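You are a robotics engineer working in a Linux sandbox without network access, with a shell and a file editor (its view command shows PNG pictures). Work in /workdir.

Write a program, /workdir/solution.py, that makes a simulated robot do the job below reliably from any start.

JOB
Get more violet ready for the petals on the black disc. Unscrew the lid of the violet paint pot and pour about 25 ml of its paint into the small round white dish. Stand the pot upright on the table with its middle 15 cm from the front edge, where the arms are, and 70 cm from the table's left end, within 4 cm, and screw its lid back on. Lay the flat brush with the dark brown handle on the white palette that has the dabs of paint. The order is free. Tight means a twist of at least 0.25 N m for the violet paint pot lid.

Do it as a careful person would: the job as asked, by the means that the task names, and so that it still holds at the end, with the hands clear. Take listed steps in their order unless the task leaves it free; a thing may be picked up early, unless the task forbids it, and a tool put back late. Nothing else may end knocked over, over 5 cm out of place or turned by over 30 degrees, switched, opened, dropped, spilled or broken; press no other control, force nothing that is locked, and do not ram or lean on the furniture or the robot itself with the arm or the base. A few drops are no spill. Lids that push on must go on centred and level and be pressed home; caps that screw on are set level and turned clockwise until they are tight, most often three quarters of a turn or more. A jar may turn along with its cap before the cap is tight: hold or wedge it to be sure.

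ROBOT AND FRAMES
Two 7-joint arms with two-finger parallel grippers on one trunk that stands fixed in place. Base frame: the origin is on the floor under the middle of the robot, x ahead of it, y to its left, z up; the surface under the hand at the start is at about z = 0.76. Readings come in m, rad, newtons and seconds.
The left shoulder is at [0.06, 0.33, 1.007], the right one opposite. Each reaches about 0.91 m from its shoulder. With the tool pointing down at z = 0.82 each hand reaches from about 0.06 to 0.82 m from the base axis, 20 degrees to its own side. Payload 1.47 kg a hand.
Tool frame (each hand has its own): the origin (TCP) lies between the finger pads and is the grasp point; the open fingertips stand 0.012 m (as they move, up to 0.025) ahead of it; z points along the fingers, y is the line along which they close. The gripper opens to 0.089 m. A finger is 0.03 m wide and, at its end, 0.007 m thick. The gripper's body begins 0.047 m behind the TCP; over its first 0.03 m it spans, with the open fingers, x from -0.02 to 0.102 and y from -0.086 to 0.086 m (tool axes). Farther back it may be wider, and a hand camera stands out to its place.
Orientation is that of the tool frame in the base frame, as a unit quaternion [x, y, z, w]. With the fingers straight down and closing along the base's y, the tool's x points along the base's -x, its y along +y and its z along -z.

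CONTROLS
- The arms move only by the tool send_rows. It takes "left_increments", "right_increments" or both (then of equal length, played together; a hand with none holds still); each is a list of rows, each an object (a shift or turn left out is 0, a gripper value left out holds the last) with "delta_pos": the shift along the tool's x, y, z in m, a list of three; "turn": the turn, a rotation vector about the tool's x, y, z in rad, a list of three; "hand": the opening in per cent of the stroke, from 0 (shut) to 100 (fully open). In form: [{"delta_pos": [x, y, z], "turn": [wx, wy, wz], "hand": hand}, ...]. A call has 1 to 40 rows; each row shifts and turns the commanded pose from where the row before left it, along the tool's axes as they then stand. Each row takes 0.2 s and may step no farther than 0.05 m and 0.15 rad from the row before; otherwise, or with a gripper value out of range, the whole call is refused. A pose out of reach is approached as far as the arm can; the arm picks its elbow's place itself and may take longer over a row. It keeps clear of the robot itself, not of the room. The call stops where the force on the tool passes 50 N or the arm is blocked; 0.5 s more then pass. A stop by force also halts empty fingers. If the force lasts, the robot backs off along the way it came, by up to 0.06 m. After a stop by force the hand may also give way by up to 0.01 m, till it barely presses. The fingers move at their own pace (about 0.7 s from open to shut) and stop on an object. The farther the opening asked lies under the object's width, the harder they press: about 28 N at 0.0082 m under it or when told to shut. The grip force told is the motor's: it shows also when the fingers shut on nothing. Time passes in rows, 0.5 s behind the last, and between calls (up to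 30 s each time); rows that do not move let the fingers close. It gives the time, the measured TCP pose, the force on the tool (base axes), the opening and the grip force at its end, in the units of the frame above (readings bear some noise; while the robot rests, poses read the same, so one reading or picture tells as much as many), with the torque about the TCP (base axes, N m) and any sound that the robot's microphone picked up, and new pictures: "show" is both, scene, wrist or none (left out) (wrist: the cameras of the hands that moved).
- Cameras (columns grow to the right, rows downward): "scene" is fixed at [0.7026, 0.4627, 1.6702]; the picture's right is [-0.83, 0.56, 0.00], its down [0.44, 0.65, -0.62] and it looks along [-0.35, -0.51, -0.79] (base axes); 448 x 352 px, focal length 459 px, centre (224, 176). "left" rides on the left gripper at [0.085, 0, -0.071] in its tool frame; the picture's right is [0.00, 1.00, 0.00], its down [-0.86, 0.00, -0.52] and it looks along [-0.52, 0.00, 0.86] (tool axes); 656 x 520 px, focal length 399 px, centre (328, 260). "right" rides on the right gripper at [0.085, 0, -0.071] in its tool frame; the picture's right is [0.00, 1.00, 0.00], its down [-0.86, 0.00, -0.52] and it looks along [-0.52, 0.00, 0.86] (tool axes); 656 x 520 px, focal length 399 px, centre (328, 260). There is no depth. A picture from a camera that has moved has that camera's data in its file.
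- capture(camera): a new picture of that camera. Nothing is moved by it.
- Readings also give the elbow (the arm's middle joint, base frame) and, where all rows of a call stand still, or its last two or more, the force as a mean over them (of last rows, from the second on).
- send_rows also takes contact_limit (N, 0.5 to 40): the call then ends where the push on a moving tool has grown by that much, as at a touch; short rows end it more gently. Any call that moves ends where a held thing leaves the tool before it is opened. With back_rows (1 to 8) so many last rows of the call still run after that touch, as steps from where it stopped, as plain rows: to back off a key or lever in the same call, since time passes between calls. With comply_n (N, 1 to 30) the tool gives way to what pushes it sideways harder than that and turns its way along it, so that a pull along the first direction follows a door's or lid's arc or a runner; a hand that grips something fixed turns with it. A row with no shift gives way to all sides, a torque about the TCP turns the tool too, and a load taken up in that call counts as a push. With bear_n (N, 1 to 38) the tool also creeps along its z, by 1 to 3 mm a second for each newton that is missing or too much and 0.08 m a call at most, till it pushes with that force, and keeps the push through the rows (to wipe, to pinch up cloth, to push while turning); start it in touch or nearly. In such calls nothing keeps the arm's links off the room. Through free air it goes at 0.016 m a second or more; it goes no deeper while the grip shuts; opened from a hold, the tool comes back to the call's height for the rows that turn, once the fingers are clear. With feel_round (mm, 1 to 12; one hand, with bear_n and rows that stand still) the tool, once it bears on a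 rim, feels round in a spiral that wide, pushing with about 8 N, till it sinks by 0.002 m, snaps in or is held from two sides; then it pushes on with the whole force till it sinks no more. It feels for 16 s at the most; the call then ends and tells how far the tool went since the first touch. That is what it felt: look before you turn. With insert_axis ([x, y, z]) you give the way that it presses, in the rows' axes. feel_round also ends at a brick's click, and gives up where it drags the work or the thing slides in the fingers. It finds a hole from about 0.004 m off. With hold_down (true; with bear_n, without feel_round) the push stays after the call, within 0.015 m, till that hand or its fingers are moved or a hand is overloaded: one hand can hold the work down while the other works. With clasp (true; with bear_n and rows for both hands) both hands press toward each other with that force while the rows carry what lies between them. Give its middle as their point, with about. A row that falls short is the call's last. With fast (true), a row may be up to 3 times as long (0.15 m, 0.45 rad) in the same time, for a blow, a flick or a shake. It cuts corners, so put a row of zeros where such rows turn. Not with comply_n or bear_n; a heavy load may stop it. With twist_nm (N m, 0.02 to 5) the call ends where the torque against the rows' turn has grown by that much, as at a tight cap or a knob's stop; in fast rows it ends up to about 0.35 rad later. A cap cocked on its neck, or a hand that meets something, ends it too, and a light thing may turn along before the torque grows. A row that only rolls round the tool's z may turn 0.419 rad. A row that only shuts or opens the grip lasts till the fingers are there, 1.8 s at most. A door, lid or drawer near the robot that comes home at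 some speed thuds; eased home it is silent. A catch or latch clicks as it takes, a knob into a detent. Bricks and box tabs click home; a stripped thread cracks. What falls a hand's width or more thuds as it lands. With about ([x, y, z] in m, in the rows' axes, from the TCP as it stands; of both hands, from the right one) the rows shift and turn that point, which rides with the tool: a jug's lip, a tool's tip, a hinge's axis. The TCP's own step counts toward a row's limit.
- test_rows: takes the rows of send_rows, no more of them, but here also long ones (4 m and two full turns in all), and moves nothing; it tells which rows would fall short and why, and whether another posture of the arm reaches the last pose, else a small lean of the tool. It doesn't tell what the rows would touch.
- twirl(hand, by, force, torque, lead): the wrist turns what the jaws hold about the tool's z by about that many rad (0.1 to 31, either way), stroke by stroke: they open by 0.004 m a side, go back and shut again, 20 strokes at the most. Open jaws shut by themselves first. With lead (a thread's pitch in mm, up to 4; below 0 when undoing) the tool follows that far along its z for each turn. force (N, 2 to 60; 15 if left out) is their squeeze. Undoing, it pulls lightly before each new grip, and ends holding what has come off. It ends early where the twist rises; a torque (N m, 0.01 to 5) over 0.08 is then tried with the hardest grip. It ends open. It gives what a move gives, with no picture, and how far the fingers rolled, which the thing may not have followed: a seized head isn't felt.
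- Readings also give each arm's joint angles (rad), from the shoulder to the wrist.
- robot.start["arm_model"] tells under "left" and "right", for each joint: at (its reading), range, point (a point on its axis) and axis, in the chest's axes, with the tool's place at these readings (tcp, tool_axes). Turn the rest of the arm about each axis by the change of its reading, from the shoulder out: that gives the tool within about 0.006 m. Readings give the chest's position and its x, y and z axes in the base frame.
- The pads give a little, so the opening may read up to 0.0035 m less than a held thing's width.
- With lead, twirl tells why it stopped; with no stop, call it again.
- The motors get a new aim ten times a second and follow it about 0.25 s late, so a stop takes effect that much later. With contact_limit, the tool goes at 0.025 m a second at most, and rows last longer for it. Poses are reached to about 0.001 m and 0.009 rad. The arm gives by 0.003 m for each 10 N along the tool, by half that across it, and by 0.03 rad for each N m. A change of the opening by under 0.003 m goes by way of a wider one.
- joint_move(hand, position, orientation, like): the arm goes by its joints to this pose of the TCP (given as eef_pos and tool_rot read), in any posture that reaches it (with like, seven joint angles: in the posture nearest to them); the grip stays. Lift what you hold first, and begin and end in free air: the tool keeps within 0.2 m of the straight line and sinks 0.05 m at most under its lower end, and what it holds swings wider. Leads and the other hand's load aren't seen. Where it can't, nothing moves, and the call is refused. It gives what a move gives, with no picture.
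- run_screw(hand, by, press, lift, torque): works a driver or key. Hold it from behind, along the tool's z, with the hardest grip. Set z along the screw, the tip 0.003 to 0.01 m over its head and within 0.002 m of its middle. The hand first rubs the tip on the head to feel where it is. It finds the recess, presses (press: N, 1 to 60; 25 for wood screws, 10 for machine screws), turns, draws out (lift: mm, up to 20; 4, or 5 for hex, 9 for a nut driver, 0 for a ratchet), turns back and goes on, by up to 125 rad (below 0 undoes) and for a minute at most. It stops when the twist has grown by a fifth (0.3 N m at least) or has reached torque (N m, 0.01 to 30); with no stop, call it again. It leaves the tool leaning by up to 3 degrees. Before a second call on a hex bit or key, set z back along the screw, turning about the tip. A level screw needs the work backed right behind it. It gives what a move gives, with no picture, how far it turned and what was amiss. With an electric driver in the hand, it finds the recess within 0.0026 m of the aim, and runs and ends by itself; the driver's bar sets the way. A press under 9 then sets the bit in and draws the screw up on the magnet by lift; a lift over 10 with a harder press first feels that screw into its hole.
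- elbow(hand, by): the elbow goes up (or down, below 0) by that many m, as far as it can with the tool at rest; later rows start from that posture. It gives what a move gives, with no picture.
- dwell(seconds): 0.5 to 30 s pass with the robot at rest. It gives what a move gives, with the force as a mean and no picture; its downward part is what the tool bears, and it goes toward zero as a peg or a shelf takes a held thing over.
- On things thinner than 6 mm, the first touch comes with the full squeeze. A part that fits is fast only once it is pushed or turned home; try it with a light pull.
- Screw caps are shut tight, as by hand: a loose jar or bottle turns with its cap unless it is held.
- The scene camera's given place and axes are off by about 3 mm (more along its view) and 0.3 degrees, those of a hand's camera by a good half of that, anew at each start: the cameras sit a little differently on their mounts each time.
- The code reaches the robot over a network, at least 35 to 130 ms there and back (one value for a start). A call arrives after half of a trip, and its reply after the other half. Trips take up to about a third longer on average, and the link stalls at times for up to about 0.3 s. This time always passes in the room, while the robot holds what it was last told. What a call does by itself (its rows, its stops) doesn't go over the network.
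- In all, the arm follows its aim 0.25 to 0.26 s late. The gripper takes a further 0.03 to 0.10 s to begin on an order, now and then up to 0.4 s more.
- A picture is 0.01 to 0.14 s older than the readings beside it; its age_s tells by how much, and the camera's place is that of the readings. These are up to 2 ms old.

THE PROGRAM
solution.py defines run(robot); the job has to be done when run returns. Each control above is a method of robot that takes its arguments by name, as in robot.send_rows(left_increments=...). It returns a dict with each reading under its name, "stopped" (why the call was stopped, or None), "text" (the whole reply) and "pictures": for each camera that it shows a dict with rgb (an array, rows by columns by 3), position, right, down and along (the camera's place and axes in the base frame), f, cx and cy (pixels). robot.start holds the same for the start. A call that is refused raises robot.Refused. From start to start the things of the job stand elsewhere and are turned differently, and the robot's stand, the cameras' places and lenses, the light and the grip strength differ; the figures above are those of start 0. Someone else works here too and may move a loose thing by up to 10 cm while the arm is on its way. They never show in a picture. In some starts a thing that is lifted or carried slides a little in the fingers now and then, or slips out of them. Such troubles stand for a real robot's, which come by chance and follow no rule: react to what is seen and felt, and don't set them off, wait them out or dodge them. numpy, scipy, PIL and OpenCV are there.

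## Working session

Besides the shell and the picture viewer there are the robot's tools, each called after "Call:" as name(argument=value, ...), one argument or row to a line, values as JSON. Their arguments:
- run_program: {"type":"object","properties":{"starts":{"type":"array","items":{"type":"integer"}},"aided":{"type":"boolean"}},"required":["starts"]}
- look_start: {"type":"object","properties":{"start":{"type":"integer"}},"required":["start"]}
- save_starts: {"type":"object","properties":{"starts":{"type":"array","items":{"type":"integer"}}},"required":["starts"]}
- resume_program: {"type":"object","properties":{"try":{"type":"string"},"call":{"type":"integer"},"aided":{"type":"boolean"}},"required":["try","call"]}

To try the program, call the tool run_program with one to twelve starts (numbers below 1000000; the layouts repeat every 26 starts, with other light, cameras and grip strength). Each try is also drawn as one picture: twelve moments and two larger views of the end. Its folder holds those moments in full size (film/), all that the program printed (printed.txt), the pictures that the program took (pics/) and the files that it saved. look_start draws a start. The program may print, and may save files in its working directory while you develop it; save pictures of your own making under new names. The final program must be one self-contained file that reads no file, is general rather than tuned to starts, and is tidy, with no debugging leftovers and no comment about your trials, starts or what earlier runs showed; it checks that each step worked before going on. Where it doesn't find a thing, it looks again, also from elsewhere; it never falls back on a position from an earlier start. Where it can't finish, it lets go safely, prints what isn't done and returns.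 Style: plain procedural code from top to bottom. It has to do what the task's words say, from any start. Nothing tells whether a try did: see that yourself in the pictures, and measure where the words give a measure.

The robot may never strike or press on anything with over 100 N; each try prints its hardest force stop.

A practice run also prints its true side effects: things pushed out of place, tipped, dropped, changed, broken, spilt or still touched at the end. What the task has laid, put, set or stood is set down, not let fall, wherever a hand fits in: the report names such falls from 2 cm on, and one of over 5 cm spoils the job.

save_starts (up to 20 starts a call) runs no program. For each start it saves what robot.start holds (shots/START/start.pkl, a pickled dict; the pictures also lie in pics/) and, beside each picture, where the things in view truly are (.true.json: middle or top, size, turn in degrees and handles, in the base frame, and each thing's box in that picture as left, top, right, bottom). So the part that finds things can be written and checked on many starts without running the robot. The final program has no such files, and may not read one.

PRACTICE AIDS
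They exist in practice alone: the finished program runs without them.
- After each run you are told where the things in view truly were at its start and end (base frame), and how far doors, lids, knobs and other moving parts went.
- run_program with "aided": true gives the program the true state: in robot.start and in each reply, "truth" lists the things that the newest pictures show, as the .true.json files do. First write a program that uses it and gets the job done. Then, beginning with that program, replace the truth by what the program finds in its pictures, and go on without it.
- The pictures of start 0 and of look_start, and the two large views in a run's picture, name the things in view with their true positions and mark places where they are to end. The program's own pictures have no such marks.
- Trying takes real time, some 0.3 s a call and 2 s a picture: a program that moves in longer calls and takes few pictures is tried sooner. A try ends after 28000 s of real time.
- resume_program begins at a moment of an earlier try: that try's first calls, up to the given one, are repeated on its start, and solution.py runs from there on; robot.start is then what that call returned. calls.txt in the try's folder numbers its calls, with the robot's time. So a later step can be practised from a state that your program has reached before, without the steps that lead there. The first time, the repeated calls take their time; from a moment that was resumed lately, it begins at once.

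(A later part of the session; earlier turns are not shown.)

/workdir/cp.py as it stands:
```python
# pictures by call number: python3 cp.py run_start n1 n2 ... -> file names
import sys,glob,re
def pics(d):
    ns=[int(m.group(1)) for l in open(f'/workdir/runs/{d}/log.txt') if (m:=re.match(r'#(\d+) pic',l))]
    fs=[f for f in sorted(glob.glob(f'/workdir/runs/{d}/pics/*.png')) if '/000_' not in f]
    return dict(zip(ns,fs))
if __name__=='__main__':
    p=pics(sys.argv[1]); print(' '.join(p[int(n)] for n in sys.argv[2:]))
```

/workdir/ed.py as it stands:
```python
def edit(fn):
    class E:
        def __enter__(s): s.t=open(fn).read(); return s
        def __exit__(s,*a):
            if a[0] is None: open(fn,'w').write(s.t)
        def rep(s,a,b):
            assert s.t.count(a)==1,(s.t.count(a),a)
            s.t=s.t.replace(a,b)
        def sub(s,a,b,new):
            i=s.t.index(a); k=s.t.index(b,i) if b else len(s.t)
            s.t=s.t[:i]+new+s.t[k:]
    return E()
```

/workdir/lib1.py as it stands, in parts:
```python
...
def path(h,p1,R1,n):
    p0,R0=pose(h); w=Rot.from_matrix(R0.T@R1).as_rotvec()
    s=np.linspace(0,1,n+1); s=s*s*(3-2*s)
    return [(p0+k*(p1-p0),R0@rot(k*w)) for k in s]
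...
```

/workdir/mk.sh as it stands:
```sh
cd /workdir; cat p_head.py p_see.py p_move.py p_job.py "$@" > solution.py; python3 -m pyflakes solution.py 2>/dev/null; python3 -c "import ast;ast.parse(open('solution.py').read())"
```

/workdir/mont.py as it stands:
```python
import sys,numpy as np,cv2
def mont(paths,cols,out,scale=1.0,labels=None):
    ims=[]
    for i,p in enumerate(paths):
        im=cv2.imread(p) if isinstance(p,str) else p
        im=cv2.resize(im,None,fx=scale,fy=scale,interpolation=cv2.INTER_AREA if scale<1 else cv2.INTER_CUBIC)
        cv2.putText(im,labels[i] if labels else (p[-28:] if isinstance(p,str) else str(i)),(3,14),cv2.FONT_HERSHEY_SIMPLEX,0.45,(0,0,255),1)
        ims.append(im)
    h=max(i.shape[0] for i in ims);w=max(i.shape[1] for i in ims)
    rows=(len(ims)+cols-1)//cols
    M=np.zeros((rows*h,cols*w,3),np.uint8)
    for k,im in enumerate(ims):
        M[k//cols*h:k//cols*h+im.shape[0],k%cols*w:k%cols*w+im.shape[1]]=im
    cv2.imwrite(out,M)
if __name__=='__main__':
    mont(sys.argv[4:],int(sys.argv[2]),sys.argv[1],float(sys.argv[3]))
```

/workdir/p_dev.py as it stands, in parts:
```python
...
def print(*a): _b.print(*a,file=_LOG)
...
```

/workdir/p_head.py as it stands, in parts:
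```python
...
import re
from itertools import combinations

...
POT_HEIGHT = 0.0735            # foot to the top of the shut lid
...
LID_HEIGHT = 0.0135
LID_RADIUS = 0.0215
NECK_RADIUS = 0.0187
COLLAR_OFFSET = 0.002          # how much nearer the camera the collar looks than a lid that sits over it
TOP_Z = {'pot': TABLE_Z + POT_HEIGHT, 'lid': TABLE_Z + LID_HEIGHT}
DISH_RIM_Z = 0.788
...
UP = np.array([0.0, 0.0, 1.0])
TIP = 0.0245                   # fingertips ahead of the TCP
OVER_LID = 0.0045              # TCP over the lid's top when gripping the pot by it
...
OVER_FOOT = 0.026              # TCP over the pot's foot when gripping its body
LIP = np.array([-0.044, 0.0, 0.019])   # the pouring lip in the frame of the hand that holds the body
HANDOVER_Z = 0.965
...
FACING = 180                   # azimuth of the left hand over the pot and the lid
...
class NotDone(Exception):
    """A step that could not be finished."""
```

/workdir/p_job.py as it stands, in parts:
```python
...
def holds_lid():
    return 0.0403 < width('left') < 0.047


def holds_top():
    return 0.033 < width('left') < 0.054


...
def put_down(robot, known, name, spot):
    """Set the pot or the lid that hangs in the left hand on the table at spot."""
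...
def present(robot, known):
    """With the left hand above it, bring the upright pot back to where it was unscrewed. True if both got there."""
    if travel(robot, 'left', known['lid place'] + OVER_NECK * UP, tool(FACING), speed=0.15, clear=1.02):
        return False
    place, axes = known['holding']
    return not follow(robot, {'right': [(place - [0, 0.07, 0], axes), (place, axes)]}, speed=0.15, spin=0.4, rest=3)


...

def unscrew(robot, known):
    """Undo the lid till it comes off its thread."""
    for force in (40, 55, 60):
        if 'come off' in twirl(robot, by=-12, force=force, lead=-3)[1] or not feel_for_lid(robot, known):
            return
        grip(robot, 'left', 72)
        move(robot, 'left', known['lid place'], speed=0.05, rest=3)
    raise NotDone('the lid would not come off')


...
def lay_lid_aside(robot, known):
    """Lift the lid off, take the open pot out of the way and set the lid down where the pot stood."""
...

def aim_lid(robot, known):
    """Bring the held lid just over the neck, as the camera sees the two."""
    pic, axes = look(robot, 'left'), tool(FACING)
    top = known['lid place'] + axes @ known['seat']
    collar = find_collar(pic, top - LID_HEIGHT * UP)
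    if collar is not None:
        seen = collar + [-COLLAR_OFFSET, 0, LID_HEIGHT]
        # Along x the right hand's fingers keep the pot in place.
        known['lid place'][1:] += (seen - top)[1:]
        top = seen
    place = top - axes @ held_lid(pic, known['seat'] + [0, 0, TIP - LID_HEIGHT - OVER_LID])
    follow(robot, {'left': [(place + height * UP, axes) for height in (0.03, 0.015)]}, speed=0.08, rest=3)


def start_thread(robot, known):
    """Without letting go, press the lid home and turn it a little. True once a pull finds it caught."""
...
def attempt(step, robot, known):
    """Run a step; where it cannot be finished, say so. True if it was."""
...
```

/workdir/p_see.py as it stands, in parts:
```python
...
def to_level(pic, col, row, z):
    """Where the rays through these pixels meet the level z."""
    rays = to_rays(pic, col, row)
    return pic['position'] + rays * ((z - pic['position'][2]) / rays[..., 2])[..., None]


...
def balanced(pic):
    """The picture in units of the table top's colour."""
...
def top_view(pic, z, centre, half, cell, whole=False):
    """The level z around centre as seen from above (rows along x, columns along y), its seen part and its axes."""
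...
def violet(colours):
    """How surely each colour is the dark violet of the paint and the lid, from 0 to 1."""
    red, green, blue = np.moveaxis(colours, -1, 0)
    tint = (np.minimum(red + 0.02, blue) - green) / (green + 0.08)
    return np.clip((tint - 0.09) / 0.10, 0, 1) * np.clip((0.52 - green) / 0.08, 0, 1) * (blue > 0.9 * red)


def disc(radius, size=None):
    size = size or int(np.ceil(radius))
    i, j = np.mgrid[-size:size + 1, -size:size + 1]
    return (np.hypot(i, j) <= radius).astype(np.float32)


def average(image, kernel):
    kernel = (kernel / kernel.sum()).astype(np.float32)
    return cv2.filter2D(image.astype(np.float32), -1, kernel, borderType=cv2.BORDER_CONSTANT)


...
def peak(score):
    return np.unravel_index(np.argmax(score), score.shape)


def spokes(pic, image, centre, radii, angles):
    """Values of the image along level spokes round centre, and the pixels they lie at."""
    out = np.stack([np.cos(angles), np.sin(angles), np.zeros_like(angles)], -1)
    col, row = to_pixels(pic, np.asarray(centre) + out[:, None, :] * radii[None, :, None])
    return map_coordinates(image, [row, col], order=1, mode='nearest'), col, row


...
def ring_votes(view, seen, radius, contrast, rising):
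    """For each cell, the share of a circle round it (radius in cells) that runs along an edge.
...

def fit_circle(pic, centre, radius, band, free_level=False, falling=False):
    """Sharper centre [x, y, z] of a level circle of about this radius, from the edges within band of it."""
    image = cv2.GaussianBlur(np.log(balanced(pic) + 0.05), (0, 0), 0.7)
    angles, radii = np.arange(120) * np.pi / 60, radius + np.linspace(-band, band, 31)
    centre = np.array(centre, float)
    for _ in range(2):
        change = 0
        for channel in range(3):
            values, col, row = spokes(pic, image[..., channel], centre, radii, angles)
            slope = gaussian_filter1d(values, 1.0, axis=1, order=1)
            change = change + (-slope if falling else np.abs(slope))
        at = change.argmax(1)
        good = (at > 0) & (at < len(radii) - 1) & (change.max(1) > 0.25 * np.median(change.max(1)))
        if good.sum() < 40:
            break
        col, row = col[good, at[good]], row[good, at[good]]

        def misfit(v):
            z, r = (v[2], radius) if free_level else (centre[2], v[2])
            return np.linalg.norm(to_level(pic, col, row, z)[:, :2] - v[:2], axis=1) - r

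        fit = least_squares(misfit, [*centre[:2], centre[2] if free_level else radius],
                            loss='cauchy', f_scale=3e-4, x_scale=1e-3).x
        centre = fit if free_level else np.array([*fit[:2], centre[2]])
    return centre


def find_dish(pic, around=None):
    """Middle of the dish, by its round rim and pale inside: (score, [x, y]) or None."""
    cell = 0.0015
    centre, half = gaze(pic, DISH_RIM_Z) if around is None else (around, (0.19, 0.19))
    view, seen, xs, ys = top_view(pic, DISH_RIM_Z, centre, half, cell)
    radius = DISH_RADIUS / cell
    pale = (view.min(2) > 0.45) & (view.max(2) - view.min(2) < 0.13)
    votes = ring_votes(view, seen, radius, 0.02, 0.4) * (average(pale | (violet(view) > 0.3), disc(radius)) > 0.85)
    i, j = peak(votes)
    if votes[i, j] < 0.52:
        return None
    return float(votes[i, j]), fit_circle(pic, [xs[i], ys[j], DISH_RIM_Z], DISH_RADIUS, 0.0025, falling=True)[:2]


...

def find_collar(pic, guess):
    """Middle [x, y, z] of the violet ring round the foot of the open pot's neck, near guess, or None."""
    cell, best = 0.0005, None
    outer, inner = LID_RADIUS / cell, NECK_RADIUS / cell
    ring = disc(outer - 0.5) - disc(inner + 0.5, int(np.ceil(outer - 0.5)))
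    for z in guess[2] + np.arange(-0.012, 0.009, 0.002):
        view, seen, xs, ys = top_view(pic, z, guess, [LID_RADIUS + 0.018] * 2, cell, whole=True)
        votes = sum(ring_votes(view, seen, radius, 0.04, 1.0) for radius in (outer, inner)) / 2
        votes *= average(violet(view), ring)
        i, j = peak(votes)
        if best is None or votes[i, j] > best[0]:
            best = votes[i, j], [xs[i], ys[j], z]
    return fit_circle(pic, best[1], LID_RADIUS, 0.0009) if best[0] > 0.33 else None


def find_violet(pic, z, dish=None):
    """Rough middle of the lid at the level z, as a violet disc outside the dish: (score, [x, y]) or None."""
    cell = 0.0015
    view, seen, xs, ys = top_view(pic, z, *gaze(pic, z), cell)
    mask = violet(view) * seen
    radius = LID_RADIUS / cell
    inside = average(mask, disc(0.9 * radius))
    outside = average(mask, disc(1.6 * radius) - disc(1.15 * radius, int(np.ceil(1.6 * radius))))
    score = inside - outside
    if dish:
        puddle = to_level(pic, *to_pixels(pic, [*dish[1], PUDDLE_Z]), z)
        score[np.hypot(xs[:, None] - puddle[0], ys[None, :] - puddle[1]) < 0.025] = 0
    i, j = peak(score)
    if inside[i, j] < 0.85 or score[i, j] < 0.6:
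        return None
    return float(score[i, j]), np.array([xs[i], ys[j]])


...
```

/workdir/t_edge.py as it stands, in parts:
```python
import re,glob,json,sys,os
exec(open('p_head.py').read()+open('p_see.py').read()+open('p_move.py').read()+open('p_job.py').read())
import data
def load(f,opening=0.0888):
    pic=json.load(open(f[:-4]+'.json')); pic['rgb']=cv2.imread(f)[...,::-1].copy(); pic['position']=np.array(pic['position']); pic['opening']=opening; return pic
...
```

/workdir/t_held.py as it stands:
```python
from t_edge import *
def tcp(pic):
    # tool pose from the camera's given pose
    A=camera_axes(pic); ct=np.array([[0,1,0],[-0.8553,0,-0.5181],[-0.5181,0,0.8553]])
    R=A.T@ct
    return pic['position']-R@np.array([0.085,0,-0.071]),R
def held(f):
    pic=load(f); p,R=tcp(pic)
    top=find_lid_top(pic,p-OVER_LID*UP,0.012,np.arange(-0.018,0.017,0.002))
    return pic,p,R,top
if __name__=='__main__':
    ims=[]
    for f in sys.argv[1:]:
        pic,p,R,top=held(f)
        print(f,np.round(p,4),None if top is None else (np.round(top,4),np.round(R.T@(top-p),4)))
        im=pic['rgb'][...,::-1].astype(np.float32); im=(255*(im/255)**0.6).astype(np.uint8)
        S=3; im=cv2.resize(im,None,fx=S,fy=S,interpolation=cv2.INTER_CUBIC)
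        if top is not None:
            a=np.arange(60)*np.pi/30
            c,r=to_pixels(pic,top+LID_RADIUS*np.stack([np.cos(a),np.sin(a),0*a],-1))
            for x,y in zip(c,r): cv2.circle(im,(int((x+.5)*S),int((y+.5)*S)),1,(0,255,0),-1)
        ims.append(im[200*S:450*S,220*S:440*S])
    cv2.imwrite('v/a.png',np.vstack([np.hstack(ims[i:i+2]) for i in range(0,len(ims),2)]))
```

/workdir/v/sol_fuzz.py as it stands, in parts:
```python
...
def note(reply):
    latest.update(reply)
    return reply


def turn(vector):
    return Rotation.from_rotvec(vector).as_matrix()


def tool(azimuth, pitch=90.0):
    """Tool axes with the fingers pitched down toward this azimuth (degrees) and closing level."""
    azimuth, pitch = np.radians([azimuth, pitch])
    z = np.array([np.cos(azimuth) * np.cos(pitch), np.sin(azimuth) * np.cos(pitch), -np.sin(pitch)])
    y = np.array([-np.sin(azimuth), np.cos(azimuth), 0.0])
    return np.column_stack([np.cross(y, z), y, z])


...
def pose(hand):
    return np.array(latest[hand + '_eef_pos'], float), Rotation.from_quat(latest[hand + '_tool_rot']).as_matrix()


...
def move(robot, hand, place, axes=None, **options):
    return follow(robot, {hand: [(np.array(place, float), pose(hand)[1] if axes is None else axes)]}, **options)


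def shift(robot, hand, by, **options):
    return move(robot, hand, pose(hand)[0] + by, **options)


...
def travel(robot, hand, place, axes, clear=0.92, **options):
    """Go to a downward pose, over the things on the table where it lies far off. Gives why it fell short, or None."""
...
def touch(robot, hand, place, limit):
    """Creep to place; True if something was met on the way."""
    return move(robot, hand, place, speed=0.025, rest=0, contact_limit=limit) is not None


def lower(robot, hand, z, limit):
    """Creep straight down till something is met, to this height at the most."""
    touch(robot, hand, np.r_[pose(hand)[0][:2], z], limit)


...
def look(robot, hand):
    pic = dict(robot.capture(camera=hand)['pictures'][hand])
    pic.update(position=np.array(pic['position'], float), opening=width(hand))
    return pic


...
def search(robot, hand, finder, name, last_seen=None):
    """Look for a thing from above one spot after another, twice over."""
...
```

View /workdir/v/a.png

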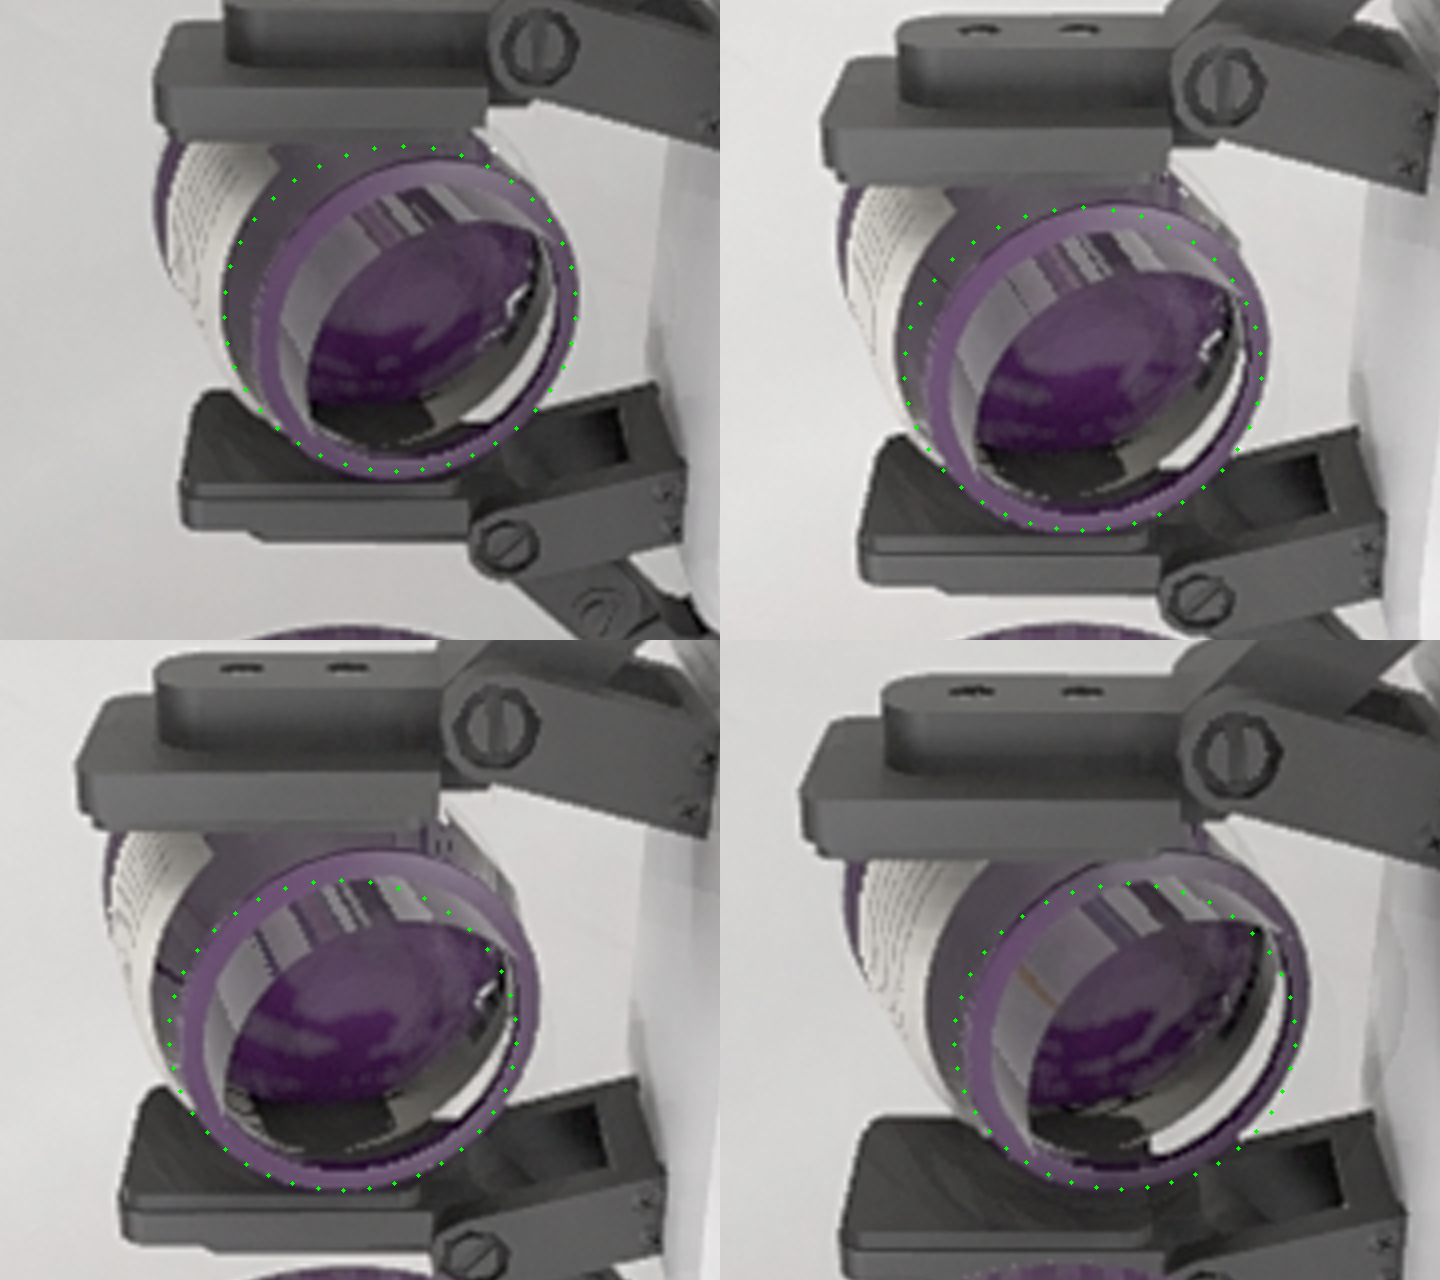

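```bash
cd /workdir && python3 mont.py v/a.png 2 1 runs/041_start130/pics/113_left.png runs/041_start130/pics/114_right.png; cat runs/041_start130/pics/113_left.json
```

```text
{"position": [0.5076, 0.2515, 1.1114], "right": [0.0053, -1.0, 0.0078], "down": [-0.8551, -0.0005, 0.5183], "along": [-0.5183, -0.0093, -0.8551], "f": 398.8, "cx": 328.0, "cy": 260.0, "age_s": 0.017}
```

View /workdir/v/a.png

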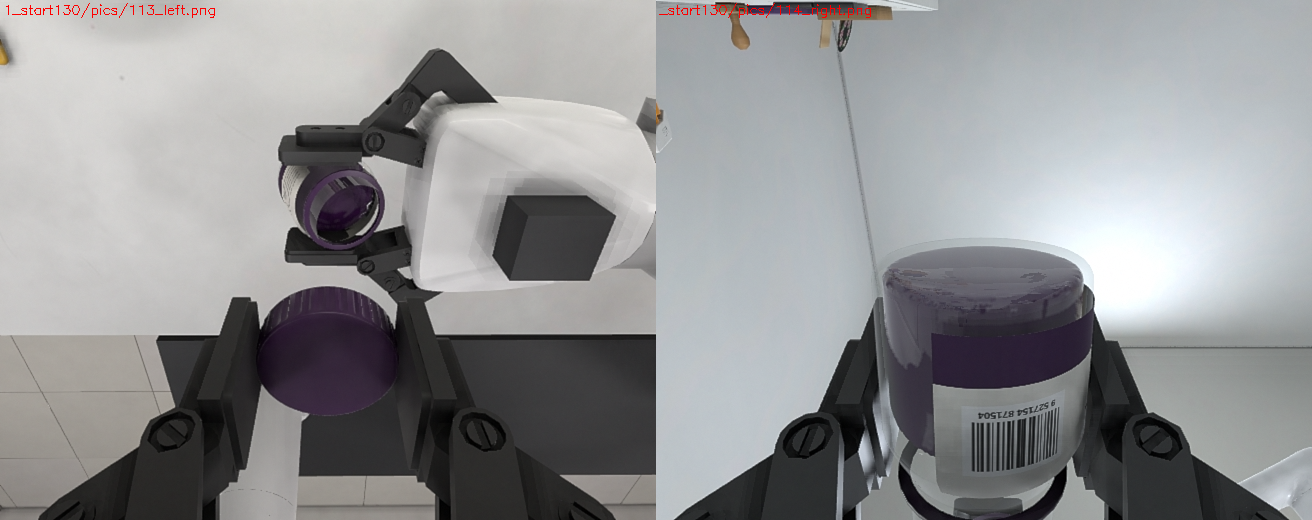

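```bash
cd /workdir && cp p_see.py old/p_see_040.py && cp p_job.py old/p_job_040.py && cp p_head.py old/p_head_040.py && PYTHONPATH=. python3 - <<'EOF'
from ed import edit
s=open('p_see.py').read()
a=s.index('def fit_circle('); b=s.index('def find_dish(')
s=s[:a]+'''def circle_pixels(pic, centre, radius, band, falling=False):
    """Columns and rows of the clearest edges within band of a level circle, or None where they are too few."""
    image = cv2.GaussianBlur(np.log(balanced(pic) + 0.05), (0, 0), 0.7)
    angles, radii = np.arange(120) * np.pi / 60, radius + np.linspace(-band, band, 31)
    change = 0
    for channel in range(3):
        values, col, row = spokes(pic, image[..., channel], centre, radii, angles)
        slope = gaussian_filter1d(values, 1.0, axis=1, order=1)
        change = change + (-slope if falling else np.abs(slope))
    at = change.argmax(1)
    good = (at > 0) & (at < len(radii) - 1) & (change.max(1) > 0.25 * np.median(change.max(1)))
    return (col[good, at[good]], row[good, at[good]]) if good.sum() >= 40 else None


def fit_circle(pic, centre, radius, band, free_level=False, falling=False):
    """Sharper centre [x, y, z] of a level circle of about this radius, from the edges within band of it."""
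    centre = np.array(centre, float)
    for _ in range(2):
        pixels = circle_pixels(pic, centre, radius, band, falling)
        if pixels is None:
            break

        def misfit(v):
            z, r = (v[2], radius) if free_level else (centre[2], v[2])
            return np.linalg.norm(to_level(pic, *pixels, z)[:, :2] - v[:2], axis=1) - r

        fit = least_squares(misfit, [*centre[:2], centre[2] if free_level else radius],
                            loss='cauchy', f_scale=3e-4, x_scale=1e-3).x
        centre = fit if free_level else np.array([*fit[:2], centre[2]])
    return centre


def righted(pic, pivot, lean):
    """The picture with all turned round pivot, so that what leans about the x axis by this angle stands upright."""
    back = Rotation.from_rotvec([-lean, 0, 0])
    axes = {name: back.apply(pic[name]) for name in ('right', 'down', 'along')}
    return dict(pic, balanced=balanced(pic), position=pivot + back.apply(pic['position'] - pivot), **axes)


def fit_lean(pic, centre, lean):
    """Sharper centre and lean of the pot's collar, from its outer and inner edge."""
    for _ in range(3):
        rims = [(circle_pixels(righted(pic, centre, lean), centre, r, 0.0009), r) for r in (LID_RADIUS, NECK_RADIUS)]
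        if not all(pixels for pixels, _ in rims):
            break

        def misfit(v):
            view = righted(pic, v[:3], v[3])
            return np.concatenate([np.linalg.norm(to_level(view, *pixels, v[2]) - v[:3], axis=1) - r for pixels, r in rims])

        fit = least_squares(misfit, [*centre, lean], loss='cauchy', f_scale=2e-4, x_scale=[1e-3, 1e-3, 1e-3, 0.05]).x
        centre, lean = fit[:3], fit[3]
    return centre, lean


'''+s[b:]
a=s.index('def find_collar('); b=s.index('def find_violet(')
s=s[:a]+'''def find_collar(pic, guess, leans=(0.0,)):
    """The violet ring round the foot of the open pot's neck near guess, at one of these leans: (middle, lean) or None."""
    cell, best = 0.0005, None
    outer, inner = LID_RADIUS / cell, NECK_RADIUS / cell
    ring = disc(outer - 0.5) - disc(inner + 0.5, int(np.ceil(outer - 0.5)))
    for lean, z in product(leans, guess[2] + np.arange(-0.024, 0.011, 0.003)):
        view, seen, xs, ys = top_view(righted(pic, guess, lean), z, guess, [LID_RADIUS + 0.024] * 2, cell, whole=True)
        votes = sum(ring_votes(view, seen, radius, 0.04, 1.0) for radius in (outer, inner)) / 2
        votes *= average(violet(view), ring)
        i, j = peak(votes)
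        if best is None or votes[i, j] > best[0]:
            best = votes[i, j], guess + Rotation.from_rotvec([lean, 0, 0]).apply([xs[i], ys[j], z] - guess), lean
    return best


'''+s[b:]
open('p_see_new.py','w').write(s)
EOF
sed -i 's/from itertools import combinations$/from itertools import combinations, product/' p_head.py
cat > t_lean.py <<'EOF'
from t_held import *
from cp import pics
from multiprocessing import Pool
import time
cv2.setNumThreads(1)
exec(open('p_see_new.py').read())
def cases(d):
    P=pics(d); out=[]; last=None; R=None
    for l in open(f'runs/{d}/log.txt'):
        m=re.match(r'#(\d+) pic',l)
        if m: last=int(m.group(1))
        m=re.search(r'present<.* R\[([^]]*)\]',l)
        if m: R=np.array(eval(m.group(1)))
        if l.startswith('  find_collar') and last in P: out.append((P[last],R,l.split('->')[1].strip()))
    return out
def one(c):
    f,R,old=c; pic=load(f); t=time.process_time()
    s,c,l=find_collar(pic,R+[0.002,0,0.033],np.radians(np.arange(-24,25,8)))
    c2,l2=fit_lean(pic,c,l)
    o='' if old=='None' else np.round((np.array([float(v) for v in old.strip('[]').split()])-R)*1e3,1)
    return f"{f.split('/')[-3][:3]}:{f.split('/')[-3][9:]}:{f.split('/')[-1][:3]} s{s:.2f} {np.degrees(l):.0f} -> {np.degrees(l2):.1f} {np.round((c2-R)*1e3,1)} old {o} {time.process_time()-t:.0f}s"
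if __name__=='__main__':
    cs=[]
    for pat in sys.argv[1:]:
        for d in sorted(glob.glob('runs/'+pat)):
            k=cases(os.path.basename(d)); cs+=k[:6] if '130' in d else k[:1]
    print('\n'.join(Pool(4).map(one,cs,1)))
EOF
time python3 t_lean.py '040_*' '037_*'
```

```text
040:127:113 s0.61 0 -> 1.0 [ 1.6 -1.4 36.1] old [ 2.6 -1.3 37.8] 10s
040:128:112 s0.63 0 -> 0.7 [ 0.1 -1.8 32. ] old [ 0.8 -1.7 33.3] 9s
040:129:112 s0.58 0 -> -0.7 [ 2.3  1.1 30.5] old [ 2.3  1.1 29.7] 10s
040:130:112 s0.77 16 -> 16.9 [ 0.2 -9.9 13.9] old [ 3.6 -7.1 18.5] 9s
040:130:118 s0.79 16 -> 15.8 [  0.  -10.   14.6] old [-0.4 -7.8 13.7] 10s
040:130:126 s0.79 16 -> 14.0 [ 0.1 -8.9 14.9] old [-7.6 -6.4  3.3] 8s
040:130:154 s0.64 24 -> 20.7 [  0.2 -14.3   5.1] old [ -8.4 -12.7  -8.1] 9s
040:130:160 s0.28 16 -> 15.6 [-22.6  -6.4  41.7] old  10s
040:130:167 s0.37 24 -> 25.4 [  1.6 -14.3   2.8] old  9s
040:132:130 s0.64 0 -> 1.1 [ 2.7 -1.1 32.8] old [ 3.3 -1.  33.2] 10s
040:133:113 s0.58 0 -> -0.7 [ 1.  -1.2 32.7] old [ 2.2 -1.3 34.4] 10s
040:134:114 s0.66 0 -> 0.7 [ 1.   2.5 29.5] old [ 1.4  2.6 29.9] 9s
040:135:113 s0.61 0 -> -0.9 [ 1.5  2.2 31.8] old [ 1.6  2.  31.4] 9s
040:136:114 s0.63 0 -> 0.7 [ 1.4 -1.3 30.8] old [ 1.7 -1.1 31.3] 10s
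040:137:113 s0.61 0 -> -0.7 [ 2.3 -0.8 34.8] old [ 2.5 -0.9 34.9] 11s
040:146:122 s0.57 0 -> -0.1 [ 0.8  0.2 31.9] old [ 1.9  0.2 33.4] 11s
040:157:113 s0.60 0 -> 0.5 [ 2.3 -0.8 35.2] old [ 3.  -0.8 36. ] 9s
037:115:112 s0.64 0 -> 0.7 [-0.7 -2.9 29.8] old [ 0.4 -2.8 31.8] 9s
037:116:113 s0.68 0 -> 0.4 [ 3.2  0.  32.7] old [ 3.8  0.1 33.4] 9s
037:117:113 s0.60 0 -> 1.0 [-1.7 -2.  29.9] old [-0.1 -1.8 32.2] 9s
037:118:114 s0.63 0 -> 0.4 [ 2.4  0.1 32.3] old [ 2.3  0.  31.8] 10s
037:119:114 s0.67 0 -> 0.3 [ 1.3  0.4 31.1] old [ 1.   0.5 30.1] 10s
037:120:113 s0.61 0 -> 0.6 [ 1.2 -2.1 25.6] old [ 1.7 -1.9 26.5] 8s
037:121:113 s0.63 0 -> -0.6 [ 2.9 -0.7 33. ] old [ 3.8 -0.7 34.4] 8s
037:123:114 s0.73 8 -> 6.1 [ 1.5 -5.2 26.2] old [ 1.4 -4.6 25.9] 8s
037:124:113 s0.59 0 -> 0.6 [ 0.5  0.5 32. ] old [ 0.5  0.5 31.2] 8s
037:125:113 s0.62 0 -> 1.1 [-0.   2.1 33.1] old [ 0.4  2.2 33.7] 9s
037:126:122 s0.63 0 -> -0.2 [ 2.2 -0.9 33.3] old [ 2.8 -0.9 34.1] 10s
037:131:113 s0.60 0 -> 0.1 [-1.3 -1.8 30.8] old [-0.8 -1.9 31.5] 8s
real	2m18.414s
user	4m28.930s
sys	0m0.367s
```

```bash
cd /workdir && cp p_see_new.py p_see.py && PYTHONPATH=. python3 - <<'EOF'
from ed import edit
s=open('p_see.py').read()
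a=s.index('def find_collar('); b=s.index('def find_violet(')
s=s[:a]+'''def find_collar(pic, guess):
    """The violet ring round the foot of the open pot's neck, near guess: (middle, lean about the x axis) or None."""
    cell, best = 0.0007, None
    outer, inner = LID_RADIUS / cell, NECK_RADIUS / cell
    ring = disc(outer - 0.5) - disc(inner + 0.5, int(np.ceil(outer - 0.5)))
    for lean, z in product(np.radians(np.arange(-24, 25, 8)), guess[2] + np.arange(-0.030, 0.013, 0.003)):
        view, seen, xs, ys = top_view(righted(pic, guess, lean), z, guess, [LID_RADIUS + 0.024] * 2, cell, whole=True)
        votes = sum(ring_votes(view, seen, radius, 0.05, 1.0) for radius in (outer, inner)) / 2
        votes *= average(violet(view), ring)
        i, j = peak(votes)
        if best is None or votes[i, j] > best[0]:
            best = votes[i, j], guess + Rotation.from_rotvec([lean, 0, 0]).apply([xs[i], ys[j], z] - guess), lean
    return fit_lean(pic, *best[1:]) if best[0] > 0.4 else None


'''+s[b:]
open('p_see.py','w').write(s)
with edit('p_head.py') as e:
    e.rep("COLLAR_OFFSET = 0.002          #", "COLLAR_OFFSET = 0.0015         #")
    e.rep("NECK_RADIUS = 0.0187\n", "NECK_RADIUS = 0.0187\nNECK_HEIGHT = 0.011\n")
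    e.rep("LIP = np.array(", "UNDER_COLLAR = POT_HEIGHT - LID_HEIGHT - OVER_FOOT\nLIP = np.array(")
with edit('p_job.py') as e:
    e.rep('''def aim_lid(robot, known):
    """Bring the held lid just over the neck, as the camera sees the two."""
    pic, axes = look(robot, 'left'), tool(FACING)
    top = known['lid place'] + axes @ known['seat']
    collar = find_collar(pic, top - LID_HEIGHT * UP)
    if collar is not None:
        seen = collar + [-COLLAR_OFFSET, 0, LID_HEIGHT]
''','''def askew(collar, degrees):
    """Whether the pot leans in the right hand by more than this, or has sunk too deep between its fingers."""
    return abs(np.degrees(collar[1])) > degrees or collar[0][2] - pose('right')[0][2] < 0.019


def regrip_pot(robot, known):
    """Where the open pot sits askew in the right hand, hold it upright by its neck and grip its body anew."""
    if not present(robot, known):
        return
    place, axes = pose('right')
    collar = find_collar(look(robot, 'left'), place + UNDER_COLLAR * UP)
    if collar is None or not askew(collar, 3):
        return
    middle, back = np.r_[place[0], collar[0][1:]], turn([-collar[1], 0, 0])
    goal = place + (UNDER_COLLAR + 0.025) * UP
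    over = goal + [0, 0.005, TIP + NECK_HEIGHT]
    travel(robot, 'left', over + 0.025 * UP, tool(-90), speed=0.1, opening=35, rest=0)
    move(robot, 'right', goal + back @ (place - middle), back @ axes, speed=0.05, spin=0.3, rest=3)
    if touch(robot, 'left', over - 0.012 * UP, 2):
        rim = pose('left')[0][2] - TIP
        grip(robot, 'left', 58)
        lower(robot, 'left', rim + TIP - NECK_HEIGHT + 0.002, 3)
        grip(robot, 'left', 0)
        if holds_top():
            grip(robot, 'right', 75)
            move(robot, 'right', np.r_[goal[:2], rim - NECK_HEIGHT - UNDER_COLLAR], axes, speed=0.05, spin=0.3, rest=3)
            grip(robot, 'right', 0)
            known['lid place'] = known['holding'][0] + (UNDER_COLLAR + LID_HEIGHT + OVER_LID) * UP
    grip(robot, 'left', 58)
    shift(robot, 'left', 0.05 * UP, speed=0.1, rest=0)


def aim_lid(robot, known):
    """Bring the held lid just over the neck, as the camera sees the two. False where the pot sits askew."""
    pic, axes = look(robot, 'left'), tool(FACING)
    top = known['lid place'] + axes @ known['seat']
    collar = find_collar(pic, pose('right')[0] + UNDER_COLLAR * UP)
    if collar is not None:
        if askew(collar, 5):
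            return False
        seen = collar[0] + [-COLLAR_OFFSET, 0, LID_HEIGHT]
''')
    e.rep('''for height in (0.03, 0.015)]}, speed=0.08, rest=3)
''','''for height in (0.03, 0.015)]}, speed=0.08, rest=3)
    return True
''')
    e.rep('''        aim_lid(robot, known)
        if not holds_lid():
            return False
''','''        if not aim_lid(robot, known) or not holds_lid():
            return False
''')
    e.rep('''            unscrew(robot, known)
        lay_lid_aside(robot, known)
    raise NotDone('the lid would not screw tight')
''','''            unscrew(robot, known)
        lay_lid_aside(robot, known)
        regrip_pot(robot, known)
    raise NotDone('the lid would not screw tight')
''')
EOF
cat > p_exp.py <<'EOF'


def show(robot, tag, cam='left'):
    r = latest
    T = {t['name']: t for t in robot.capture(camera=cam).get('truth') or []}
    p, l = T.get('violet paint pot'), T.get('violet paint pot lid')
    s = f"{tag:8} wl{r['left_gripper_width']} wr{r['right_gripper_width']}"
    if p: s += f" || pot-R {np.round((np.array(p['centre'])-r['right_eef_pos'])*1e3)} pot-L {np.round((np.array(p['centre'])-r['left_eef_pos'])*1e3)} tilt {p['tilt']}"
    if p and l: s += f" lid-pot {np.round((np.array(l['centre'])-p['centre'])*1e3)}"
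    print(s)

_grip = grip
def grip(robot, hand, opening):
    import sys
    w = _grip(robot, hand, opening)
    if sys._getframe(1).f_code.co_name == 'regrip_pot': show(robot, f'{hand}{opening}')
    return w


def run(robot):
    note(robot.start)
    known = {'lid place': np.array([0.4213, 0.249, 0.966]), 'seat': np.array([0.0016, 0.001, 0.0085]),
             'holding': (np.array([0.4242, 0.2509, 0.9135]), tool(90, 0)), 'home': np.array([0.422, 0.2493]), 'dish': (1.0, np.array([0.35, -0.11]))}
    print(start_thread(robot, known))
    lay_lid_aside(robot, known)
    regrip_pot(robot, known)
    attempt(shut_pot, robot, known)
    show(robot, 'shut')
    attempt(hand_back, robot, known)
    put_down(robot, known, 'pot', np.array([0.338, 0.15]))
    show(robot, 'end')
EOF
sh mk.sh p_exp.py p_dev.py; sed -i "s#exec(open('p_see_new.py').read())#exec(open('p_see.py').read().replace('return fit_lean(pic, *best[1:]) if best[0] > 0.4 else None','return best'))#; s#find_collar(pic,R+\[0.002,0,0.033\],np.radians(np.arange(-24,25,8)))#find_collar(pic,R+[0,0,0.034])#" t_lean.py; (python3 t_lean.py '040_*' '037_*' '028_*' '021_*' '018_*' '014_*' > v/lean.txt 2>&1 &)
```

```text
(no output)
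```

Call:
resume_program(
  try="040_start130",
  call=91,
  aided=true,
)

```text
start 130: the program ran to its end; ended at 394 s after 56 calls; force stops 0; side effects: none; picture: runs/042_start130/film.png
truly, at the start (base frame, m): violet paint pot middle [0.42, 0.25, 0.795], turned -90.0 degrees; mixing dish middle [0.349, -0.11, 0.774], turned 146.0 degrees; craft table top [0.588, 0.05, 0.76], turned -90.0 degrees; brown flat brush middle [0.69, 0.008, 0.765], turned 121.0 degrees; paint palette middle [0.594, -0.147, 0.765], turned -89.0 degrees; violet paint pot lid middle [0.42, 0.25, 0.827], turned -90.0 degrees; turntable plate middle [0.6, 0.38, 0.801], turned to -0.0 degrees (shut 0.0, open 360.0); painting turntable middle [0.6, 0.38, 0.776], turned -90.0 degrees; brown flat brush bristles middle [0.645, 0.082, 0.766], turned to 0.2 degrees (shut 0.0, open 65.0); bouquet disc middle [0.69, 0.185, 0.761], turned -90.0 degrees; half-painted disc middle [0.646, 0.031, 0.761], turned 12.0 degrees
truly, at the end (base frame, m): violet paint pot middle [0.339, 0.152, 0.795], turned -106.0 degrees; mixing dish middle [0.349, -0.11, 0.774], turned 146.0 degrees; craft table top [0.588, 0.05, 0.76], turned -90.0 degrees; brown flat brush middle [0.592, -0.16, 0.766], turned 0.0 degrees; paint palette middle [0.594, -0.147, 0.765], turned -89.0 degrees; violet paint pot lid middle [0.339, 0.152, 0.827], turned -34.0 degrees; paint rag middle [0.537, -0.366, 0.761], its own corners [[0.456, -0.299, 0.761], [0.475, -0.446, 0.763], [0.617, -0.432, 0.767], [0.604, -0.286, 0.762]], 100% lying open; rinse jar middle [0.67, -0.315, 0.805], turned -90.0 degrees; half-painted disc middle [0.648, 0.032, 0.761], turned 12.0 degrees; turntable plate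 middle [0.6, 0.38, 0.801], turned to -0.0 degrees (shut 0.0, open 360.0); painting turntable middle [0.6, 0.38, 0.776], turned -90.0 degrees; bouquet disc middle [0.69, 0.185, 0.761], turned -90.0 degrees; blue round brush middle [0.805, -0.069, 0.764], turned -87.0 degrees; blue paint pot lid middle [0.891, -0.09, 0.827], turned -100.0 degrees; yellow wide brush middle [0.56, 0.509, 0.765], turned 3.0 degrees
truly, parts that move: turntable plate turns from 0 (shut) to 360 (open) degrees: -0 at the start, -0 to -0 on the way, -0 at the end; brown flat brush bristles turns from 0 (shut) to 65 (open) degrees: 0.2 at the start, 0.2 to 0.2 on the way, 0.2 at the end; yellow wide brush bristles turns from 0 (shut) to 65 (open) degrees: 0.3 at the start, 0.3 to 0.3 on the way, 0.3 at the end
```

```bash
cd /workdir && cut -c1-190 runs/042_start130/log.txt; cat v/lean.txt | awk '{print $2}' | sort | uniq -c | tr '\n' ' '
```

```text
#1 pic left
  find_collar -> ([0.4239 0.2437 0.9322] 0.2514)
False
#2 [249|57] clear_neck<lay_lid_aside L[0.4214, 0.2487, 1.026] az-180 q4 2.23 q7 0.31 w0.0439 F1
#3 [253|75] lay_lid_aside R[0.459, -0.1405, 0.9299] az90 q4 2.34 q7 0.46 w0.0482 F1
#4 [256|89] travel<put_down L[0.4221, 0.2503, 0.8097] az-180 q4 2.60 q7 0.23 w0.0439 F1
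#5 [259|96] touch<put_down L[0.4219, 0.2489, 0.784] az-180 q4 2.61 q7 0.22 w0.0439 F1 !! stopped in row 9 (left hand): the force on the tool changed by as much as was asked; the commanded po
#6 [260|100] grip<grip L[0.4219, 0.2489, 0.784] az-180 q4 2.61 q7 0.22 w0.0664 F1
#7 [262|105] shift<put_down L[0.4216, 0.2499, 0.854] az-180 q4 2.56 q7 0.29 w0.0664 F1
#8 [264|115] travel<present L[0.4214, 0.2486, 1.0414] az180 q4 2.19 q7 0.29 w0.0664 F1
#9 [270|136] present<regrip_pot R[0.4239, 0.2502, 0.9133] az90 q4 1.95 q7 0.59 w0.0479 F1
#10 pic left
  find_collar -> ([0.4242 0.2399 0.9273] 0.3102)
#11 [281|179] travel<regrip_pot L[0.4242, 0.2564, 1.0318] az-90 q4 2.21 q7 1.79 w0.0317 F1
#12 [284|193] regrip_pot R[0.4229, 0.2569, 0.9555] az90 q4 1.88 q7 0.89 w0.0479 F1
#13 [286|198] touch<regrip_pot L[0.4237, 0.255, 1.0099] az-90 q4 2.27 q7 1.79 w0.0317 F1 !! stopped in row 9 (left hand): the force on the tool changed by as much as was asked; the commanded
#14 [287|200] grip<grip L[0.4237, 0.255, 1.0098] az-90 q4 2.27 q7 1.79 w0.0514 F1
#15 pic left
left58   wl0.0514 wr0.0479 || pot-R [-0. -5. -4.] pot-L [ -1.  -4. -60.] tilt 1 lid-pot [  -5.   -2. -184.]
#16 [289|204] touch<lower L[0.4237, 0.2557, 1.0011] az-90 q4 2.29 q7 1.78 w0.0514 F1
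#17 [290|209] grip<grip L[0.4234, 0.2556, 1.001] az-90 q4 2.29 q7 1.79 w0.0366 F2
#18 pic left
left0    wl0.0366 wr0.0479 || pot-R [-0. -5. -4.] pot-L [ -0.  -5. -51.] tilt 1 lid-pot [  -5.   -2. -184.]
#19 [292|212] grip<grip R[0.4232, 0.2564, 0.9543] az90 q4 1.88 q7 0.89 w0.0664 F1
#20 pic left
right75  wl0.0366 wr0.0664 || pot-R [-0. -5. -5.] pot-L [ -0.  -5. -52.] tilt 1 lid-pot [  -5.   -2. -183.]
#21 [294|220] regrip_pot R[0.4239, 0.2503, 0.9405] az90 q4 1.96 q7 0.62 w0.0664 F2
#22 [296|224] grip<grip R[0.4235, 0.2502, 0.9406] az90 q4 1.96 q7 0.62 w0.0478 F2
#23 pic left
right0   wl0.0366 wr0.0478 || pot-R [1. 1. 8.] pot-L [  1.  -5. -52.] tilt 1 lid-pot [  -6.   -2. -183.]
#24 [297|228] grip<grip L[0.4235, 0.2556, 1.0008] az-90 q4 2.29 q7 1.79 w0.0513 F1
#25 pic left
left58   wl0.0513 wr0.0478 || pot-R [0. 1. 9.] pot-L [  1.  -5. -52.] tilt 1 lid-pot [  -6.   -2. -183.]
#26 [299|234] shift<regrip_pot L[0.4237, 0.2551, 1.0514] az-90 q4 2.16 q7 1.79 w0.0513 F1
#27 [304|246] travel<park L[0.3395, 0.4199, 1.1004] az150 q4 2.19 q7 -0.39 w0.0513 F1
#28 [308|256] shut_pot<attempt R[0.4597, -0.1409, 0.9297] az90 q4 2.33 q7 0.45 w0.0478 F2
#29 [311|263] travel<sight L[0.4218, 0.2511, 0.8622] az180 q4 2.55 q7 0.31 w0.089 F1
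#30 pic left
  find_violet -> (1.0000 [0.4201 0.2483])
  find_lid_top -> [0.4209 0.2485 0.7735]
  is_hollow -> False
#31 [313|268] take<shut_pot L[0.4199, 0.2469, 0.8132] az180 q4 2.60 q7 0.26 w0.0588 F1
#32 pic left
  find_lid_top -> [0.4217 0.2482 0.7735]
#33 [316|276] touch<take L[0.4226, 0.248, 0.7815] az180 q4 2.60 q7 0.18 w0.0588 F1 !! stopped in row 11 (left hand): the force on the tool changed by as much as was asked; the commanded pose
#34 [316|279] shift<take L[0.4224, 0.2478, 0.7842] az180 q4 2.60 q7 0.19 w0.0588 F1
#35 [318|283] grip<grip L[0.4225, 0.2477, 0.7843] az180 q4 2.60 q7 0.19 w0.0429 F1
#36 [322|293] travel<present L[0.4244, 0.2518, 1.0415] az180 q4 2.19 q7 0.34 w0.0429 F1
#37 [327|308] present<shut_pot R[0.4241, 0.2514, 0.9125] az90 q4 1.95 q7 0.58 w0.0477 F1
#38 pic left
  find_collar -> ([0.4248 0.2471 0.9366] 0.0745)
  find_lid_top -> [0.4181 0.251  1.0254]
  held_lid -> [-0.0063  0.0008  0.016 ]
#39 [338|346] aim_lid<start_thread L[0.4284, 0.248, 0.9805] az180 q4 2.33 q7 0.34 w0.0429 F1
#40 [342|362] start_thread<shut_pot L[0.4253, 0.2436, 0.9672] az94 q4 2.35 q7 -1.09 w0.0429 F7
#41 [344|370] touch<start_thread L[0.4247, 0.2456, 0.9791] az94 q4 2.33 q7 -1.08 w0.0429 F3 !! stopped in row 8 (left hand): the force on the tool changed by as much as was asked; the comman
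#42 [371|449] twirl<tighten L[0.4275, 0.2479, 0.977] az137 q4 2.33 q7 -0.36 w0.0646 F1 !! stopped: the twist at the wrist rose to the torque asked for
  twirl -> (2.9500 the twist at the wrist rose to the torque asked for)
#43 [373|454] grip<grip L[0.4276, 0.2478, 0.9773] az137 q4 2.33 q7 -0.36 w0.0436 F1
#44 pic left
shut     wl0.0436 wr0.0481 || pot-R [ 0. -2.  4.] pot-L [ -4.   4. -50.] tilt 1 lid-pot [ 0. -1. 32.]
#45 [374|459] grip<grip L[0.4275, 0.2478, 0.9763] az137 q4 2.33 q7 -0.36 w0.0636 F1
#46 [376|467] travel<hand_back L[0.4247, 0.2508, 0.9688] az180 q4 2.36 q7 0.34 w0.0636 F1
#47 pic left
  find_lid_top -> [0.4231 0.2507 0.962 ]
  held_lid -> [-0.0016  0.0001  0.0068]
#48 [379|473] shift<hand_back L[0.4216, 0.2514, 0.9701] az180 q4 2.37 q7 0.34 w0.0636 F1
#49 [380|476] grip<grip L[0.4217, 0.2513, 0.9702] az180 q4 2.37 q7 0.34 w0.0438 F1
#50 [382|478] grip<grip R[0.4239, 0.2537, 0.9238] az90 q4 1.94 q7 0.58 w0.0885 F1
#51 [386|487] withdraw<hand_back R[0.4607, -0.1404, 0.9303] az90 q4 2.33 q7 0.45 w0.0885 F1
#52 [388|495] travel<put_down L[0.3385, 0.1503, 0.8619] az-180 q4 2.68 q7 0.65 w0.0438 F1
#53 [391|502] touch<put_down L[0.3371, 0.1507, 0.8382] az-180 q4 2.71 q7 0.64 w0.0438 F1 !! stopped in row 9 (left hand): the force on the tool changed by as much as was asked; the commanded
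#54 [392|505] grip<grip L[0.3371, 0.1507, 0.8381] az-180 q4 2.71 q7 0.64 w0.0664 F0
#55 [393|507] shift<put_down L[0.3374, 0.1493, 0.9082] az-180 q4 2.61 q7 0.65 w0.0664 F1
#56 pic left
end      wl0.0664 wr0.0885 || pot-R [-122.  292. -135.] pot-L [   2.    3. -113.] tilt 0 lid-pot [ 0.  0. 32.]
      1 s0.30       1 s0.36       1 s0.52       1 s0.53       3 s0.54       1 s0.55       6 s0.56       7 s0.57      10 s0.58      13 s0.59       6 s0.60       3 s0.61       2 s0.62       3 s0.63       1 s0.64       3 s0.66       1 s0.67       1 s0.72       1 s0.74       1 s0.75 
```

```bash
cd /workdir && python3 - <<'EOF'
import re,numpy as np
rows=[]
for l in open('v/lean.txt'):
    m=re.match(r'(\S+) s(\S+) (\S+) -> (\S+) \[(.*?)\] old (?:\[(.*?)\])?',l)
    if not m: print(l.strip()); continue
    n=np.array(m.group(5).split(),float); o=np.array(m.group(6).split(),float) if m.group(6) else None
    if abs(float(m.group(4)))>1.6 or float(m.group(2))<0.53 or n[2]<27: print(l.strip())
    elif o is not None: rows.append(np.r_[float(m.group(4)),n,n-o])
rows=np.array(rows); print(len(rows), rows.mean(0).round(2), rows.std(0).round(2), np.abs(rows[:,4:]).max(0))
EOF
for d in runs/0{13,14,18,21,28,37,40}_start*; do grep -m1 paint_in_dish $d/log.txt | sed 's/.*(\([0-9]*\..\).*/\1/'; done | sort -n | tr '\n' ' '
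```

```text
040:130:112 s0.75 16 -> 16.9 [ 0.2 -9.9 14. ] old [ 3.6 -7.1 18.5] 8s
040:130:118 s0.72 16 -> 15.9 [  0.1 -10.   14.6] old [-0.4 -7.8 13.7] 8s
040:130:126 s0.74 16 -> 14.0 [ 0.1 -8.9 14.9] old [-7.6 -6.4  3.3] 9s
040:130:154 s0.58 24 -> 20.6 [  0.2 -14.3   5.1] old [ -8.4 -12.7  -8.1] 9s
040:130:160 s0.30 16 -> 15.4 [-21.2  -6.3  44.2] old  8s
040:130:167 s0.36 24 -> 25.2 [  1.6 -14.2   2.9] old  8s
037:120:113 s0.58 0 -> 0.7 [ 1.2 -2.1 25.6] old [ 1.7 -1.9 26.5] 8s
037:123:114 s0.67 8 -> 6.2 [ 1.5 -5.2 26.2] old [ 1.4 -4.6 25.9] 8s
028:90:134 s0.57 0 -> -1.7 [ 1.5 -3.2 35.6] old [ 2.  -3.2 36.1] 8s
028:91:133 s0.63 0 -> 2.4 [-0.5 -1.3 26.9] old [-0.7 -1.  26.2] 8s
021:103:113 s0.52 0 -> -0.8 [-3.  -0.1 25.5] old [-3.  -0.1 25.3] 8s
021:87:113 s0.60 0 -> 1.8 [-1.2 -0.1 27.9] old [ 1.2 -0.2 33.7] 9s
018:82:114 s0.57 0 -> 1.7 [ 1.3  1.8 27.4] old [ 1.1  2.  26.5] 8s
014:50:120 s0.56 0 -> 1.7 [ 2.5 -0.6 35.8] old [ 2.8 -0.4 36.5] 8s
52 [ 2.30e-01  1.13e+00  9.00e-02  3.28e+01 -5.20e-01 -2.00e-02 -5.90e-01] [0.6  1.48 1.63 2.39 0.41 0.09 0.76] [1.5 0.2 2.3]
10.3 11.2 11.6 11.8 11.8 11.8 11.9 11.9 12.2 12.2 12.3 12.4 12.5 12.5 12.5 12.5 12.6 12.6 12.6 12.6 12.7 12.7 12.7 12.7 12.7 12.7 12.8 12.8 12.8 12.8 12.8 12.9 12.9 13.0 13.0 13.0 13.0 13.0 13.0 13.1 13.1 13.1 13.1 13.1 13.2 13.2 13.2 13.3 13.3 13.3 13.5 13.5 13.6 13.6 13.6 13.6 13.6 13.7 13.7 13.7 13.8 13.9 13.9 14.0 14.0 14.3 14.4 14.7 14.8 
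```

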